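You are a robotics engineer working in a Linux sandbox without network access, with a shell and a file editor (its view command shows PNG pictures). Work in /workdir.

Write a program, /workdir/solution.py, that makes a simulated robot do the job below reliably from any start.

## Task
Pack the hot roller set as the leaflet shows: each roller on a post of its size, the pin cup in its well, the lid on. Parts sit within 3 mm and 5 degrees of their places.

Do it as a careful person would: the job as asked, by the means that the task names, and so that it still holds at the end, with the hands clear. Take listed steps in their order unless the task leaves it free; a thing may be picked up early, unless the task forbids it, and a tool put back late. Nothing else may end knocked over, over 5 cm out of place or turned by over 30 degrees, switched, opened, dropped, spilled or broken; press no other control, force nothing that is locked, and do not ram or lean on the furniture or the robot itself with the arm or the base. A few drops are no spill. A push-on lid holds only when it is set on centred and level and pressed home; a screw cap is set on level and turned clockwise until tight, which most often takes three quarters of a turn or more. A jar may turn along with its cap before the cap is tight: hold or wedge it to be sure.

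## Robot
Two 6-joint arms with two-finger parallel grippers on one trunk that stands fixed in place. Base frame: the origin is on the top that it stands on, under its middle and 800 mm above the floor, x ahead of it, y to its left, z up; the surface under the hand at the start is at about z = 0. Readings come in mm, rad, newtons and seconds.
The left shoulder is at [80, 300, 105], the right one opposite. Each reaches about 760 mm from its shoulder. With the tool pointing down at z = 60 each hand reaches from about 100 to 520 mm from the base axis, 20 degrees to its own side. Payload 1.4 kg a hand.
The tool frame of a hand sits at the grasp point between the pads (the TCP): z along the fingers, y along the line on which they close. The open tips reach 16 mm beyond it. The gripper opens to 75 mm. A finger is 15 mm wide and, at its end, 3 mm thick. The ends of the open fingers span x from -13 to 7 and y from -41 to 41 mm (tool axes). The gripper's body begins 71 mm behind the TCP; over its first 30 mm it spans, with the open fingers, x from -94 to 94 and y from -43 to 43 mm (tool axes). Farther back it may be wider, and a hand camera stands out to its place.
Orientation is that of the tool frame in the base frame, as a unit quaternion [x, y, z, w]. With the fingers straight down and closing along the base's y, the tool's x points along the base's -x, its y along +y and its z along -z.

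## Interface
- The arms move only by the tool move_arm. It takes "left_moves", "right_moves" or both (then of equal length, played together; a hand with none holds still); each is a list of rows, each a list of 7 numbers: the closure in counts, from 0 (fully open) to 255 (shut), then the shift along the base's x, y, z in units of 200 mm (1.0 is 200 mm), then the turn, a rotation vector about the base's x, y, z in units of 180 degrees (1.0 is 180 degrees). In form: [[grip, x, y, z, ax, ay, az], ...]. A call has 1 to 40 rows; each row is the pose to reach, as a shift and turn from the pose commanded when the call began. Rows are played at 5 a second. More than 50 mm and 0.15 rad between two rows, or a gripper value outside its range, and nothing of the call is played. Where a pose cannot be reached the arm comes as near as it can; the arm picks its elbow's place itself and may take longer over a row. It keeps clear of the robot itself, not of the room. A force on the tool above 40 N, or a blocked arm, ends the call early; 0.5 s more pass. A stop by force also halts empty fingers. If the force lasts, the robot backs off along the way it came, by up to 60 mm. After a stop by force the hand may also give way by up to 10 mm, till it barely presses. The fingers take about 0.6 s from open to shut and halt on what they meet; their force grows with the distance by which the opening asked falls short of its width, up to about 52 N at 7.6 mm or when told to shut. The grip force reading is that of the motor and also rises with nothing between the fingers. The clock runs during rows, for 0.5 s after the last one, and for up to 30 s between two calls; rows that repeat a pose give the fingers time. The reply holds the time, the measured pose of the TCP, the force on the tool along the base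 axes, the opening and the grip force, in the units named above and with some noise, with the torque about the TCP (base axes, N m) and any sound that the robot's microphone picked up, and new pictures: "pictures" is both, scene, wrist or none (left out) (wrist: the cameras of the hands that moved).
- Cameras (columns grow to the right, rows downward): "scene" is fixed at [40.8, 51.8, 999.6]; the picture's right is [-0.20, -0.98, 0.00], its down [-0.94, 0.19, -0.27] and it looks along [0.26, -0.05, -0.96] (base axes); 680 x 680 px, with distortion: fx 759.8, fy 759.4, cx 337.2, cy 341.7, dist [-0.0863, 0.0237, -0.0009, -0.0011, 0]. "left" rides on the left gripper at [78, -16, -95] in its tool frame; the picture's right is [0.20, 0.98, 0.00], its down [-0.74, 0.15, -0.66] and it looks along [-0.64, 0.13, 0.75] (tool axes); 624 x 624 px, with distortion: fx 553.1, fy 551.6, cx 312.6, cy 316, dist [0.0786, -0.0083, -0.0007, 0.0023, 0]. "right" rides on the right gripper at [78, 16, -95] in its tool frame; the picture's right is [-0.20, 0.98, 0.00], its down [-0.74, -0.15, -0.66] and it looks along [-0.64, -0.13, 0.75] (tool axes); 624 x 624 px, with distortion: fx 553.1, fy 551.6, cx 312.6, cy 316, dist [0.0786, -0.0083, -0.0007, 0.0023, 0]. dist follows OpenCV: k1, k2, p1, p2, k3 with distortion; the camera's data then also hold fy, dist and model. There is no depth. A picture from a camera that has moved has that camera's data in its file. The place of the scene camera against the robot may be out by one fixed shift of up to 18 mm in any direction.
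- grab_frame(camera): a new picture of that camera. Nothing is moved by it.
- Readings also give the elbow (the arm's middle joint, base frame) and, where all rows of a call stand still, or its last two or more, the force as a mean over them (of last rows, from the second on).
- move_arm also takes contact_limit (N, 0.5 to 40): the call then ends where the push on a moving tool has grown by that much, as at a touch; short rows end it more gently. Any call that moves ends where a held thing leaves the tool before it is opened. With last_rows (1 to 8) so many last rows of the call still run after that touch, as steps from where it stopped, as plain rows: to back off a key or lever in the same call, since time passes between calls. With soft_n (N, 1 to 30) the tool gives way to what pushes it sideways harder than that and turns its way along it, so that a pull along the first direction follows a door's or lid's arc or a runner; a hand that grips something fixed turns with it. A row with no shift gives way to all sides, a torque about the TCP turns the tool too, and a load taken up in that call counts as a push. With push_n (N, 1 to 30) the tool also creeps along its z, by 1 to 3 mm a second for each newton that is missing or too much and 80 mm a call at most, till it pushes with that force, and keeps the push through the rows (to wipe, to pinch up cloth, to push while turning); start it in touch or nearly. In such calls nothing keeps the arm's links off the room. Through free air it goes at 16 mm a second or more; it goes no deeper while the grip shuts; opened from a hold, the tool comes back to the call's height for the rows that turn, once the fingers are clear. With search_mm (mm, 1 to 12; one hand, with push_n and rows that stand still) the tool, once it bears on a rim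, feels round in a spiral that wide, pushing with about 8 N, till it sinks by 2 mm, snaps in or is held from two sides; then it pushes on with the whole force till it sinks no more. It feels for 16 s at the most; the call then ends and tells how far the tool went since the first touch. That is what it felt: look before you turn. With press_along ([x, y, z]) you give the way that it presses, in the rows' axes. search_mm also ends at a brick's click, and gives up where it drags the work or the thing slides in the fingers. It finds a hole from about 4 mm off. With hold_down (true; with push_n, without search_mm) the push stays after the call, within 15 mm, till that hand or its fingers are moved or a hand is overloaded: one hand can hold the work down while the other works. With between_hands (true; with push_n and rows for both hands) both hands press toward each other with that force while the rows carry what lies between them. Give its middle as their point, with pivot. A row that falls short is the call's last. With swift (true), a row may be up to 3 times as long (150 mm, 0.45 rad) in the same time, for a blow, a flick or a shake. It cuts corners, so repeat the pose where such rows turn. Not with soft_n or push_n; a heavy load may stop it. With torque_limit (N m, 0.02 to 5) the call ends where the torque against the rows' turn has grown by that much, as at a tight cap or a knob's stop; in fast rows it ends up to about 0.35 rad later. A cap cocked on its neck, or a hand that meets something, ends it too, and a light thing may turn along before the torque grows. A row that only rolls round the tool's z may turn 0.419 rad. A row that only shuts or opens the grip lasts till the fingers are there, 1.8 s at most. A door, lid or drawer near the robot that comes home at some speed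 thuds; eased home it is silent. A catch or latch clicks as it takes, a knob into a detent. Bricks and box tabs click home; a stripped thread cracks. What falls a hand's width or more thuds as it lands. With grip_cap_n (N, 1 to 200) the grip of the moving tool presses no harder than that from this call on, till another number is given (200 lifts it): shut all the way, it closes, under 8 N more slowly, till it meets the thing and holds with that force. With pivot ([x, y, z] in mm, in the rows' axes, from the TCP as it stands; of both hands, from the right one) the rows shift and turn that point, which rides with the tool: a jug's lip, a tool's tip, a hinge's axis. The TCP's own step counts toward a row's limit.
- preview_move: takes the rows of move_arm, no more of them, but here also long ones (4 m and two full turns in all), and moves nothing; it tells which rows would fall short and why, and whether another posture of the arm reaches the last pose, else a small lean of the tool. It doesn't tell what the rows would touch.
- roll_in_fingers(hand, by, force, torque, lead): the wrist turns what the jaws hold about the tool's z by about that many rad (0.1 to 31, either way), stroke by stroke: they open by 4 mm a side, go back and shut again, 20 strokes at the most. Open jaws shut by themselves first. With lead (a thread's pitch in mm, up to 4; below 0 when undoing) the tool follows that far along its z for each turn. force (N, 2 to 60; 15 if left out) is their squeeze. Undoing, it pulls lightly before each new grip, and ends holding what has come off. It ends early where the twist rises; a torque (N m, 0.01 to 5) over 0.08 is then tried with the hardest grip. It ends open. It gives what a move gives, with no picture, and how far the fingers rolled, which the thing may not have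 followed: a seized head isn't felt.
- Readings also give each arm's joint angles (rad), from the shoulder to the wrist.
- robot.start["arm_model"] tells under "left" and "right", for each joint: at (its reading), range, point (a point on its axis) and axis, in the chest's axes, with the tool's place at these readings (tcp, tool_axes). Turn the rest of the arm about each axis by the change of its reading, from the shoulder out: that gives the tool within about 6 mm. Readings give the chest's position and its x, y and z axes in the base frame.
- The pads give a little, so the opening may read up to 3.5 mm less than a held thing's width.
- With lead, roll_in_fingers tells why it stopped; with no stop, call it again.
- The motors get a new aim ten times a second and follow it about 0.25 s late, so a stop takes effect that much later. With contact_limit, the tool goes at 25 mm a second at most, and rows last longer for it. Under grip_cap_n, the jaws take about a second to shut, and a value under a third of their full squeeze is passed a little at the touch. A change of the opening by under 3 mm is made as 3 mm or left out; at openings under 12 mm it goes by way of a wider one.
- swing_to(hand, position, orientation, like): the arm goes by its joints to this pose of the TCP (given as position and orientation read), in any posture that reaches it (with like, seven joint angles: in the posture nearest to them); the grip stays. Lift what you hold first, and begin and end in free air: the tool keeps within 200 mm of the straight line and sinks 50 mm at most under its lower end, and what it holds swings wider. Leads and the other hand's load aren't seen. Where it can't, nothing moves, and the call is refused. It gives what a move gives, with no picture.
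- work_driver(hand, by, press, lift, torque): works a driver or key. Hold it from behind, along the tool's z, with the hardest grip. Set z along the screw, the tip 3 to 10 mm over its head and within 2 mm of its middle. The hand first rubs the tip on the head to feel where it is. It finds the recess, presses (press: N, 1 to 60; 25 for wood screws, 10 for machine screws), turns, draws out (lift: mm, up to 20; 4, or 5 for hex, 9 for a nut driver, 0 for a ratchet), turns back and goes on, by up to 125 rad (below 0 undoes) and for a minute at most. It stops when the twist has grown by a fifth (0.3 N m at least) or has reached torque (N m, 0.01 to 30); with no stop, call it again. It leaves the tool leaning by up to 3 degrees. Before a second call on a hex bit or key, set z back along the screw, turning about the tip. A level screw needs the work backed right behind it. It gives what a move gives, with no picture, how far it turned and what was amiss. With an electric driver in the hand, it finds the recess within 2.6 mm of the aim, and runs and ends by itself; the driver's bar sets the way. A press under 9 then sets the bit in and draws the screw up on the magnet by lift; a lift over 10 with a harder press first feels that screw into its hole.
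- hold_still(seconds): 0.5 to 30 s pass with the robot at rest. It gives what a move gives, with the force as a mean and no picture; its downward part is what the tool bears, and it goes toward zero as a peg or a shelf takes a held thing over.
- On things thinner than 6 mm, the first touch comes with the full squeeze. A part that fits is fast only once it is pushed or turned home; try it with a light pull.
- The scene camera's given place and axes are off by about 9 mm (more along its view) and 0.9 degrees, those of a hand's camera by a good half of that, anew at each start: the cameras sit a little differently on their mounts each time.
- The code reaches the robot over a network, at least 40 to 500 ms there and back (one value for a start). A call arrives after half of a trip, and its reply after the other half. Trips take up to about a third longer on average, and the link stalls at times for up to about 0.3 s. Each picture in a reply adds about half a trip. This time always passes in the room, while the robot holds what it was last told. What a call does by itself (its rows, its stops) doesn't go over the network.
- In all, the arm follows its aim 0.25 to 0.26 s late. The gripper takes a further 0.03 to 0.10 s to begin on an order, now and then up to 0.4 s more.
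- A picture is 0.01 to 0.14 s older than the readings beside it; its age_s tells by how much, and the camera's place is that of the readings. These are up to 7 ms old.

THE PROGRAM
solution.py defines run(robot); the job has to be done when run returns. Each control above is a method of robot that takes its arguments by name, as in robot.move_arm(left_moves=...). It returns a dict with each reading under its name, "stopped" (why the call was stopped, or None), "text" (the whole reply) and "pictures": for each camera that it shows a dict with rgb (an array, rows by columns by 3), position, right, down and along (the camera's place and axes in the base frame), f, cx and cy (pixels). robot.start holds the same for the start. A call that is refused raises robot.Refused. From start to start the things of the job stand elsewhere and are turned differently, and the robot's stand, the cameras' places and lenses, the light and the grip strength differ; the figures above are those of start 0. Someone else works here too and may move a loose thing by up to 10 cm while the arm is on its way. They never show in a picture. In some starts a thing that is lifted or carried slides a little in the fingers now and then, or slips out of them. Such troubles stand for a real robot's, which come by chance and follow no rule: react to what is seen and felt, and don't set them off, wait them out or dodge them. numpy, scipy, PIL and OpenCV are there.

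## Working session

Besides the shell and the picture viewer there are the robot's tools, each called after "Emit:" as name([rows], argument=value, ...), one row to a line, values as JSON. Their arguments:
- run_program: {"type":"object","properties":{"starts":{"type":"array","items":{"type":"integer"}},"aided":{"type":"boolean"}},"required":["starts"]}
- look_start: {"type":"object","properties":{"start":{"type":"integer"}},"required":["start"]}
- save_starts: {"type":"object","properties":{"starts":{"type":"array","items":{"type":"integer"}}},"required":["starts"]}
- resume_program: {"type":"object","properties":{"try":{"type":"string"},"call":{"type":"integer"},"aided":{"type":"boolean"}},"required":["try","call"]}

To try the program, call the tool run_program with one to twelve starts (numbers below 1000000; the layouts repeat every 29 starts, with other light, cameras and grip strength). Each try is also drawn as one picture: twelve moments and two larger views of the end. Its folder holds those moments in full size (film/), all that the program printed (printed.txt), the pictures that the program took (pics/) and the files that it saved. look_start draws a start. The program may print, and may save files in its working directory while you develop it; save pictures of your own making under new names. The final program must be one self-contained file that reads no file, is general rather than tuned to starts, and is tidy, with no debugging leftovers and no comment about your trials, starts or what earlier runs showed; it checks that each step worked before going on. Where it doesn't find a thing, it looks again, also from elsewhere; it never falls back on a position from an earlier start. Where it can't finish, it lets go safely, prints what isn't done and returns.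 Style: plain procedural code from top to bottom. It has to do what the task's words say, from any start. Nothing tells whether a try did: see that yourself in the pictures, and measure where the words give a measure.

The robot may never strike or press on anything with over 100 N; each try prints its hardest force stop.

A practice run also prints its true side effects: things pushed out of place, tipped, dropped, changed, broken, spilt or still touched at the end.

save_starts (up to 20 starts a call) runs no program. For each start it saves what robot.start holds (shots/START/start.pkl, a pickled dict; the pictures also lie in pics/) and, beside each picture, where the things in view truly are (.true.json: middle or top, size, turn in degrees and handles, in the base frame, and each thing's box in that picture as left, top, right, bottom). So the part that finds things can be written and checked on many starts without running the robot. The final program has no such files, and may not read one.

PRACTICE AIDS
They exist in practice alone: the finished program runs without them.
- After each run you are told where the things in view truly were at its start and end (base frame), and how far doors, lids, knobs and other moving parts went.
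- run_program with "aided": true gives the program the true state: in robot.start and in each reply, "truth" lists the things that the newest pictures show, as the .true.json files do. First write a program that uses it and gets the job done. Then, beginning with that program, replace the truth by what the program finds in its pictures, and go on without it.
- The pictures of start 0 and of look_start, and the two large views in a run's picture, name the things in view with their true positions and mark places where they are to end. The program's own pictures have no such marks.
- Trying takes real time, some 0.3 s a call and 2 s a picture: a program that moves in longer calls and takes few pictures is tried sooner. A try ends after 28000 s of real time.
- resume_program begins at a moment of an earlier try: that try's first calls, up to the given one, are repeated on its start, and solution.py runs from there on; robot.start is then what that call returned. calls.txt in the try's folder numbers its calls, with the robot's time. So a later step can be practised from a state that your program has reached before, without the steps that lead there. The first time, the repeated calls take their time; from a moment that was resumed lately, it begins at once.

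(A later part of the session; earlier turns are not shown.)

Emit:
run_program(starts=[40,42,53,58,48,32])

```text
start 40: the program ran to its end; ended at 173 s after 51 calls; force stops 0; side effects: none; picture: runs/014_start40/film.png
truly, at the start (base frame, mm): roller case middle [303.0, -150.0, 52.0], turned -90.0 degrees; large hair roller middle [223.0, 40.0, 36.0], turned -90.0 degrees; large hair roller middle [303.0, 180.0, 36.0], turned -90.0 degrees; large hair roller middle [383.0, 110.0, 36.0], turned -90.0 degrees; medium hair roller middle [114.0, -37.0, 31.0], turned -152.0 degrees; medium hair roller middle [303.0, 40.0, 36.0], turned -90.0 degrees; medium hair roller middle [383.0, 180.0, 36.0], turned -90.0 degrees; small hair roller middle [223.0, 180.0, 36.0], turned -90.0 degrees; small hair roller middle [383.0, 40.0, 36.0], turned -90.0 degrees; small hair roller middle [303.0, 110.0, 36.0], turned -90.0 degrees; pin cup middle [181.0, -80.0, 25.0], turned -180.0 degrees; clear roller lid middle [303.0, -415.0, 58.0], turned -180.0 degrees; grey work mat middle [303.0, -150.0, 3.0], turned -90.0 degrees; roller leaflet middle [567.0, -150.0, 133.0], turned -90.0 degrees; second bench drawer middle [108.0, -308.0, -127.0], slid to 0.0 (shut 0.0, open 340.0); first bench drawer middle [108.0, 197.0, -127.0], slid to 0.0 (shut 0.0, open 340.0)
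truly, at the end (base frame, mm): roller case middle [303.0, -150.0, 52.0], turned -90.0 degrees; large hair roller middle [223.0, 40.0, 36.0], turned -90.0 degrees; medium hair roller middle [114.0, -37.0, 31.0], turned -152.0 degrees; small hair roller middle [223.0, 180.0, 36.0], turned -90.0 degrees; pin cup middle [181.0, -80.0, 25.0], turned -180.0 degrees; clear roller lid middle [303.0, -415.0, 58.0], turned -180.0 degrees; polish lid middle [230.0, -790.0, 15.0], turned -90.0 degrees; polish tin middle [230.0, -790.0, 8.0], turned -90.0 degrees; polish dauber middle [220.0, -880.0, 37.0], turned -90.0 degrees; shoe brush middle [325.0, -850.0, 20.0], turned -85.0 degrees; third bench drawer middle [108.0, -813.0, -127.0], slid to 0.0 (shut 0.0, open 340.0); second bench drawer middle [108.0, -308.0, -127.0], slid to 0.0 (shut 0.0, open 340.0); boot lace end middle [544.0, -761.0, 181.0]; grey work mat middle [303.0, -150.0, 3.0], turned -90.0 degrees
truly, parts that move: second bench drawer slides from 0 (shut) to 340 (open) mm: 0 at the start, 0 to 0 on the way, 0 at the end; first bench drawer slides from 0 (shut) to 340 (open) mm: 0 at the start, 0 to 0 on the way, 0 at the end; third bench drawer slides from 0 (shut) to 340 (open) mm: 0 at the start, 0 to 0 on the way, 0 at the end
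calls 51 pics 20 packed 0 setbacks 0

start 42: the program ran to its end; ended at 157 s after 47 calls; force stops 0; side effects: none; picture: runs/014_start42/film.png
truly, at the start (base frame, mm): roller case middle [303.0, 0.0, 52.0], turned -90.0 degrees; large hair roller middle [223.0, 190.0, 36.0], turned -90.0 degrees; large hair roller middle [303.0, 330.0, 36.0], turned -90.0 degrees; large hair roller middle [383.0, 260.0, 36.0], turned -90.0 degrees; medium hair roller middle [223.0, 260.0, 36.0], turned -90.0 degrees; medium hair roller middle [303.0, 190.0, 36.0], turned -90.0 degrees; medium hair roller middle [383.0, 330.0, 36.0], turned -90.0 degrees; small hair roller middle [223.0, 330.0, 36.0], turned -90.0 degrees; small hair roller middle [383.0, 190.0, 36.0], turned -90.0 degrees; small hair roller middle [303.0, 260.0, 36.0], turned -90.0 degrees; pin cup middle [181.0, 70.0, 25.0], turned -180.0 degrees; clear roller lid middle [303.0, -265.0, 58.0], turned -180.0 degrees; grey work mat middle [303.0, 0.0, 3.0], turned -90.0 degrees; roller leaflet middle [567.0, 0.0, 133.0], turned -90.0 degrees
truly, at the end (base frame, mm): roller case middle [303.0, 0.0, 52.0], turned -90.0 degrees; large hair roller middle [223.0, 190.0, 36.0], turned -90.0 degrees; large hair roller middle [303.0, 330.0, 36.0], turned -90.0 degrees; large hair roller middle [383.0, 260.0, 36.0], turned -90.0 degrees; medium hair roller middle [223.0, 260.0, 36.0], turned -90.0 degrees; medium hair roller middle [303.0, 190.0, 36.0], turned -90.0 degrees; medium hair roller middle [383.0, 330.0, 36.0], turned -90.0 degrees; small hair roller middle [223.0, 330.0, 36.0], turned -90.0 degrees; small hair roller middle [383.0, 190.0, 36.0], turned -90.0 degrees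; small hair roller middle [303.0, 260.0, 36.0], turned -90.0 degrees; pin cup middle [181.0, 70.0, 25.0], turned -180.0 degrees; clear roller lid middle [303.0, -265.0, 58.0], turned -180.0 degrees; blue shorts middle [271.0, 825.0, -71.0], its own corners (two of the hem, then the upper outer ends) [[262.0, 773.0, -103.0], [379.0, 778.0, -103.0], [393.0, 886.0, -101.0], [244.0, 913.0, -101.0]], the middle of its top edge [349.0, 841.0, -103.0], 18% lying open; grey work mat middle [303.0, 0.0, 3.0], turned -90.0 degrees
the left hand's camera does not find the case and the fingers
calls 47 pics 18 packed 0 setbacks 1

start 53: the program ran to its end; ended at 312 s after 83 calls; force stops 0; side effects: none; picture: runs/014_start53/film.png
truly, at the start (base frame, mm): roller case middle [303.0, 50.0, 52.0], turned -90.0 degrees; large hair roller middle [223.0, 240.0, 36.0], turned -90.0 degrees; large hair roller middle [303.0, 380.0, 36.0], turned -90.0 degrees; large hair roller middle [383.0, 310.0, 36.0], turned -90.0 degrees; medium hair roller middle [-5.0, 161.0, 31.0], turned -59.0 degrees; medium hair roller middle [303.0, 240.0, 36.0], turned -90.0 degrees; medium hair roller middle [383.0, 380.0, 36.0], turned -90.0 degrees; small hair roller middle [223.0, 380.0, 36.0], turned -90.0 degrees; small hair roller middle [383.0, 240.0, 36.0], turned -90.0 degrees; small hair roller middle [303.0, 310.0, 36.0], turned -90.0 degrees; pin cup middle [181.0, 120.0, 25.0], turned -180.0 degrees; clear roller lid middle [303.0, -215.0, 58.0], turned -180.0 degrees; grey work mat middle [303.0, 50.0, 3.0], turned -90.0 degrees; roller leaflet middle [567.0, 50.0, 133.0], turned -90.0 degrees; boot lace end middle [544.0, -561.0, 181.0]; laced boot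 middle [531.0, -597.0, 118.0], turned 0.0 degrees
truly, at the end (base frame, mm): roller case middle [303.0, 50.0, 52.0], turned -90.0 degrees; large hair roller middle [223.0, 240.0, 36.0], turned -90.0 degrees; large hair roller middle [383.0, 310.0, 36.0], turned -90.0 degrees; medium hair roller middle [-5.0, 161.0, 31.0], turned -59.0 degrees; medium hair roller middle [303.0, 240.0, 36.0], turned -90.0 degrees; medium hair roller middle [383.0, 380.0, 36.0], turned -90.0 degrees; small hair roller middle [223.0, 380.0, 36.0], turned -90.0 degrees; small hair roller middle [383.0, 240.0, 36.0], turned -90.0 degrees; pin cup middle [181.0, 120.0, 25.0], turned -180.0 degrees; clear roller lid middle [303.0, -215.0, 58.0], turned -180.0 degrees; polish lid middle [230.0, -590.0, 15.0], turned -90.0 degrees; polish dauber middle [220.0, -680.0, 37.0], turned -90.0 degrees; polish tin middle [230.0, -590.0, 8.0], turned -90.0 degrees; shoe brush middle [325.0, -650.0, 20.0], turned -85.0 degrees; third bench drawer middle [108.0, -613.0, -127.0], slid to 0.0 (shut 0.0, open 340.0); grey work mat middle [303.0, 50.0, 3.0], turned -90.0 degrees
truly, parts that move: second bench drawer slides from 0 (shut) to 340 (open) mm: 0 at the start, 0 to 0 on the way, 0 at the end; first bench drawer slides from 0 (shut) to 340 (open) mm: 0 at the start, 0 to 0 on the way, 0 at the end; third bench drawer slides from 0 (shut) to 340 (open) mm: 0 at the start, 0 to 0 on the way, 0 at the end
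out of reach
calls 83 pics 27 packed 0 setbacks 1

start 58: the program ran to its end; ended at 151 s after 47 calls; force stops 0; side effects: none; picture: runs/014_start58/film.png
truly, at the start (base frame, mm): roller case middle [303.0, -100.0, 52.0], turned -90.0 degrees; large hair roller middle [223.0, 90.0, 36.0], turned -90.0 degrees; large hair roller middle [303.0, 230.0, 36.0], turned -90.0 degrees; large hair roller middle [383.0, 160.0, 36.0], turned -90.0 degrees; medium hair roller middle [223.0, 160.0, 36.0], turned -90.0 degrees; medium hair roller middle [303.0, 90.0, 36.0], turned -90.0 degrees; medium hair roller middle [383.0, 230.0, 36.0], turned -90.0 degrees; small hair roller middle [223.0, 230.0, 36.0], turned -90.0 degrees; small hair roller middle [383.0, 90.0, 36.0], turned -90.0 degrees; small hair roller middle [303.0, 160.0, 36.0], turned -90.0 degrees; pin cup middle [181.0, -30.0, 25.0], turned -180.0 degrees; clear roller lid middle [303.0, -365.0, 58.0], turned -180.0 degrees; grey work mat middle [303.0, -100.0, 3.0], turned -90.0 degrees; roller leaflet middle [567.0, -100.0, 133.0], turned -90.0 degrees; first bench drawer middle [108.0, 247.0, -127.0], slid to 0.0 (shut 0.0, open 340.0); second bench drawer middle [108.0, -258.0, -127.0], slid to 0.0 (shut 0.0, open 340.0)
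truly, at the end (base frame, mm): roller case middle [303.0, -100.0, 52.0], turned -90.0 degrees; large hair roller middle [223.0, 90.0, 36.0], turned -90.0 degrees; large hair roller middle [303.0, 230.0, 36.0], turned -90.0 degrees; large hair roller middle [383.0, 160.0, 36.0], turned -90.0 degrees; medium hair roller middle [223.0, 160.0, 36.0], turned -90.0 degrees; medium hair roller middle [303.0, 90.0, 36.0], turned -90.0 degrees; medium hair roller middle [383.0, 230.0, 36.0], turned -90.0 degrees; small hair roller middle [223.0, 230.0, 36.0], turned -90.0 degrees; small hair roller middle [383.0, 90.0, 36.0], turned -90.0 degrees; small hair roller middle [303.0, 160.0, 36.0], turned -90.0 degrees; pin cup middle [181.0, -30.0, 25.0], turned -180.0 degrees; clear roller lid middle [303.0, -365.0, 58.0], turned -180.0 degrees; green t-shirt middle [-48.0, 638.0, 48.0], its own corners (two of the hem, then the upper outer ends) [[-44.0, 522.0, 19.0], [-68.0, 653.0, 7.0], [77.0, 546.0, 8.0], [-110.0, 565.0, 7.0]], the middle of its top edge [-19.0, 767.0, 10.0], 13% lying open; blue shorts middle [271.0, 725.0, -71.0], its own corners (two of the hem, then the upper outer ends) [[262.0, 673.0, -103.0], [379.0, 678.0, -103.0], [393.0, 786.0, -101.0], [244.0, 813.0, -101.0]], the middle of its top edge [349.0, 741.0, -103.0], 18% lying open; first bench drawer middle [108.0, 247.0, -127.0], slid to 0.0 (shut 0.0, open 340.0)
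truly, parts that move: first bench drawer slides from 0 (shut) to 340 (open) mm: 0 at the start, 0 to 0 on the way, 0 at the end; second bench drawer slides from 0 (shut) to 340 (open) mm: 0 at the start, 0 to 0 on the way, 0 at the end; third bench drawer slides from 0 (shut) to 340 (open) mm: 0 at the start, 0 to 0 on the way, 0 at the end
the left hand's camera does not find the case and the fingers
calls 47 pics 18 packed 0 setbacks 1

start 48: the program ran to its end; ended at 253 s after 62 calls; force stops 0; side effects: none; picture: runs/014_start48/film.png
truly, at the start (base frame, mm): roller case middle [303.0, 50.0, 52.0], turned -90.0 degrees; large hair roller middle [223.0, 240.0, 36.0], turned -90.0 degrees; large hair roller middle [303.0, 380.0, 36.0], turned -90.0 degrees; large hair roller middle [383.0, 310.0, 36.0], turned -90.0 degrees; medium hair roller middle [45.0, 155.0, 31.0], turned -122.0 degrees; medium hair roller middle [303.0, 240.0, 36.0], turned -90.0 degrees; medium hair roller middle [383.0, 380.0, 36.0], turned -90.0 degrees; small hair roller middle [223.0, 380.0, 36.0], turned -90.0 degrees; small hair roller middle [383.0, 240.0, 36.0], turned -90.0 degrees; small hair roller middle [303.0, 310.0, 36.0], turned -90.0 degrees; pin cup middle [119.0, 118.0, 23.0], turned 80.0 degrees; clear roller lid middle [303.0, -215.0, 58.0], turned 180.0 degrees; grey work mat middle [303.0, 50.0, 3.0], turned -90.0 degrees; roller leaflet middle [567.0, 50.0, 133.0], turned -90.0 degrees; polish lid middle [230.0, -590.0, 15.0], turned -90.0 degrees; polish tin middle [230.0, -590.0, 8.0], turned -90.0 degrees
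truly, at the end (base frame, mm): roller case middle [303.0, 50.0, 52.0], turned -90.0 degrees; large hair roller middle [223.0, 240.0, 36.0], turned -90.0 degrees; large hair roller middle [303.0, 380.0, 36.0], turned -90.0 degrees; large hair roller middle [383.0, 310.0, 36.0], turned -90.0 degrees; medium hair roller middle [45.0, 155.0, 31.0], turned -122.0 degrees; medium hair roller middle [303.0, 240.0, 36.0], turned -90.0 degrees; medium hair roller middle [383.0, 380.0, 36.0], turned -90.0 degrees; small hair roller middle [223.0, 380.0, 36.0], turned -90.0 degrees; small hair roller middle [383.0, 240.0, 36.0], turned -90.0 degrees; small hair roller middle [303.0, 310.0, 36.0], turned -90.0 degrees; pin cup middle [119.0, 118.0, 23.0], turned 80.0 degrees; clear roller lid middle [303.0, -215.0, 58.0], turned 180.0 degrees; blue shorts middle [271.0, 875.0, -71.0], its own corners (two of the hem, then the upper outer ends) [[262.0, 823.0, -103.0], [379.0, 828.0, -103.0], [393.0, 936.0, -101.0], [244.0, 963.0, -101.0]], the middle of its top edge [349.0, 891.0, -103.0], 18% lying open; grey work mat middle [303.0, 50.0, 3.0], turned -90.0 degrees
calls 62 pics 21 packed 0 setbacks 0

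start 32: the program ran to its end; ended at 284 s after 71 calls; force stops 0; side effects: none; picture: runs/014_start32/film.png
truly, at the start (base frame, mm): roller case middle [303.0, -150.0, 52.0], turned -90.0 degrees; large hair roller middle [223.0, 40.0, 36.0], turned -90.0 degrees; large hair roller middle [303.0, 180.0, 36.0], turned -90.0 degrees; large hair roller middle [383.0, 110.0, 36.0], turned -90.0 degrees; medium hair roller middle [111.0, 34.0, 14.0], turned -82.0 degrees; medium hair roller middle [303.0, 40.0, 36.0], turned -90.0 degrees; medium hair roller middle [383.0, 180.0, 36.0], turned -90.0 degrees; small hair roller middle [223.0, 180.0, 36.0], turned -90.0 degrees; small hair roller middle [383.0, 40.0, 36.0], turned -90.0 degrees; small hair roller middle [303.0, 110.0, 36.0], turned -90.0 degrees; pin cup middle [181.0, -80.0, 25.0], turned -180.0 degrees; clear roller lid middle [303.0, -415.0, 58.0], turned -180.0 degrees; grey work mat middle [303.0, -150.0, 3.0], turned -90.0 degrees; roller leaflet middle [567.0, -150.0, 133.0], turned -90.0 degrees
truly, at the end (base frame, mm): roller case middle [303.0, -150.0, 52.0], turned -90.0 degrees; large hair roller middle [223.0, 40.0, 36.0], turned -90.0 degrees; large hair roller middle [303.0, 180.0, 36.0], turned -90.0 degrees; large hair roller middle [383.0, 110.0, 36.0], turned -90.0 degrees; medium hair roller middle [111.0, 34.0, 14.0], turned -82.0 degrees; medium hair roller middle [303.0, 40.0, 36.0], turned -90.0 degrees; medium hair roller middle [383.0, 180.0, 36.0], turned -90.0 degrees; small hair roller middle [223.0, 180.0, 36.0], turned -90.0 degrees; small hair roller middle [383.0, 40.0, 36.0], turned -90.0 degrees; small hair roller middle [303.0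, 110.0, 36.0], turned -90.0 degrees; pin cup middle [181.0, -80.0, 25.0], turned -180.0 degrees; clear roller lid middle [303.0, -415.0, 58.0], turned -180.0 degrees; green t-shirt middle [-48.0, 588.0, 48.0], its own corners (two of the hem, then the upper outer ends) [[-44.0, 472.0, 19.0], [-68.0, 603.0, 7.0], [77.0, 496.0, 8.0], [-110.0, 515.0, 7.0]], the middle of its top edge [-19.0, 717.0, 10.0], 13% lying open; blue shorts middle [271.0, 675.0, -71.0], its own corners (two of the hem, then the upper outer ends) [[262.0, 623.0, -103.0], [379.0, 628.0, -103.0], [393.0, 736.0, -101.0], [244.0, 763.0, -101.0]], the middle of its top edge [349.0, 691.0, -103.0], 18% lying open
calls 71 pics 25 packed 0 setbacks 0
```

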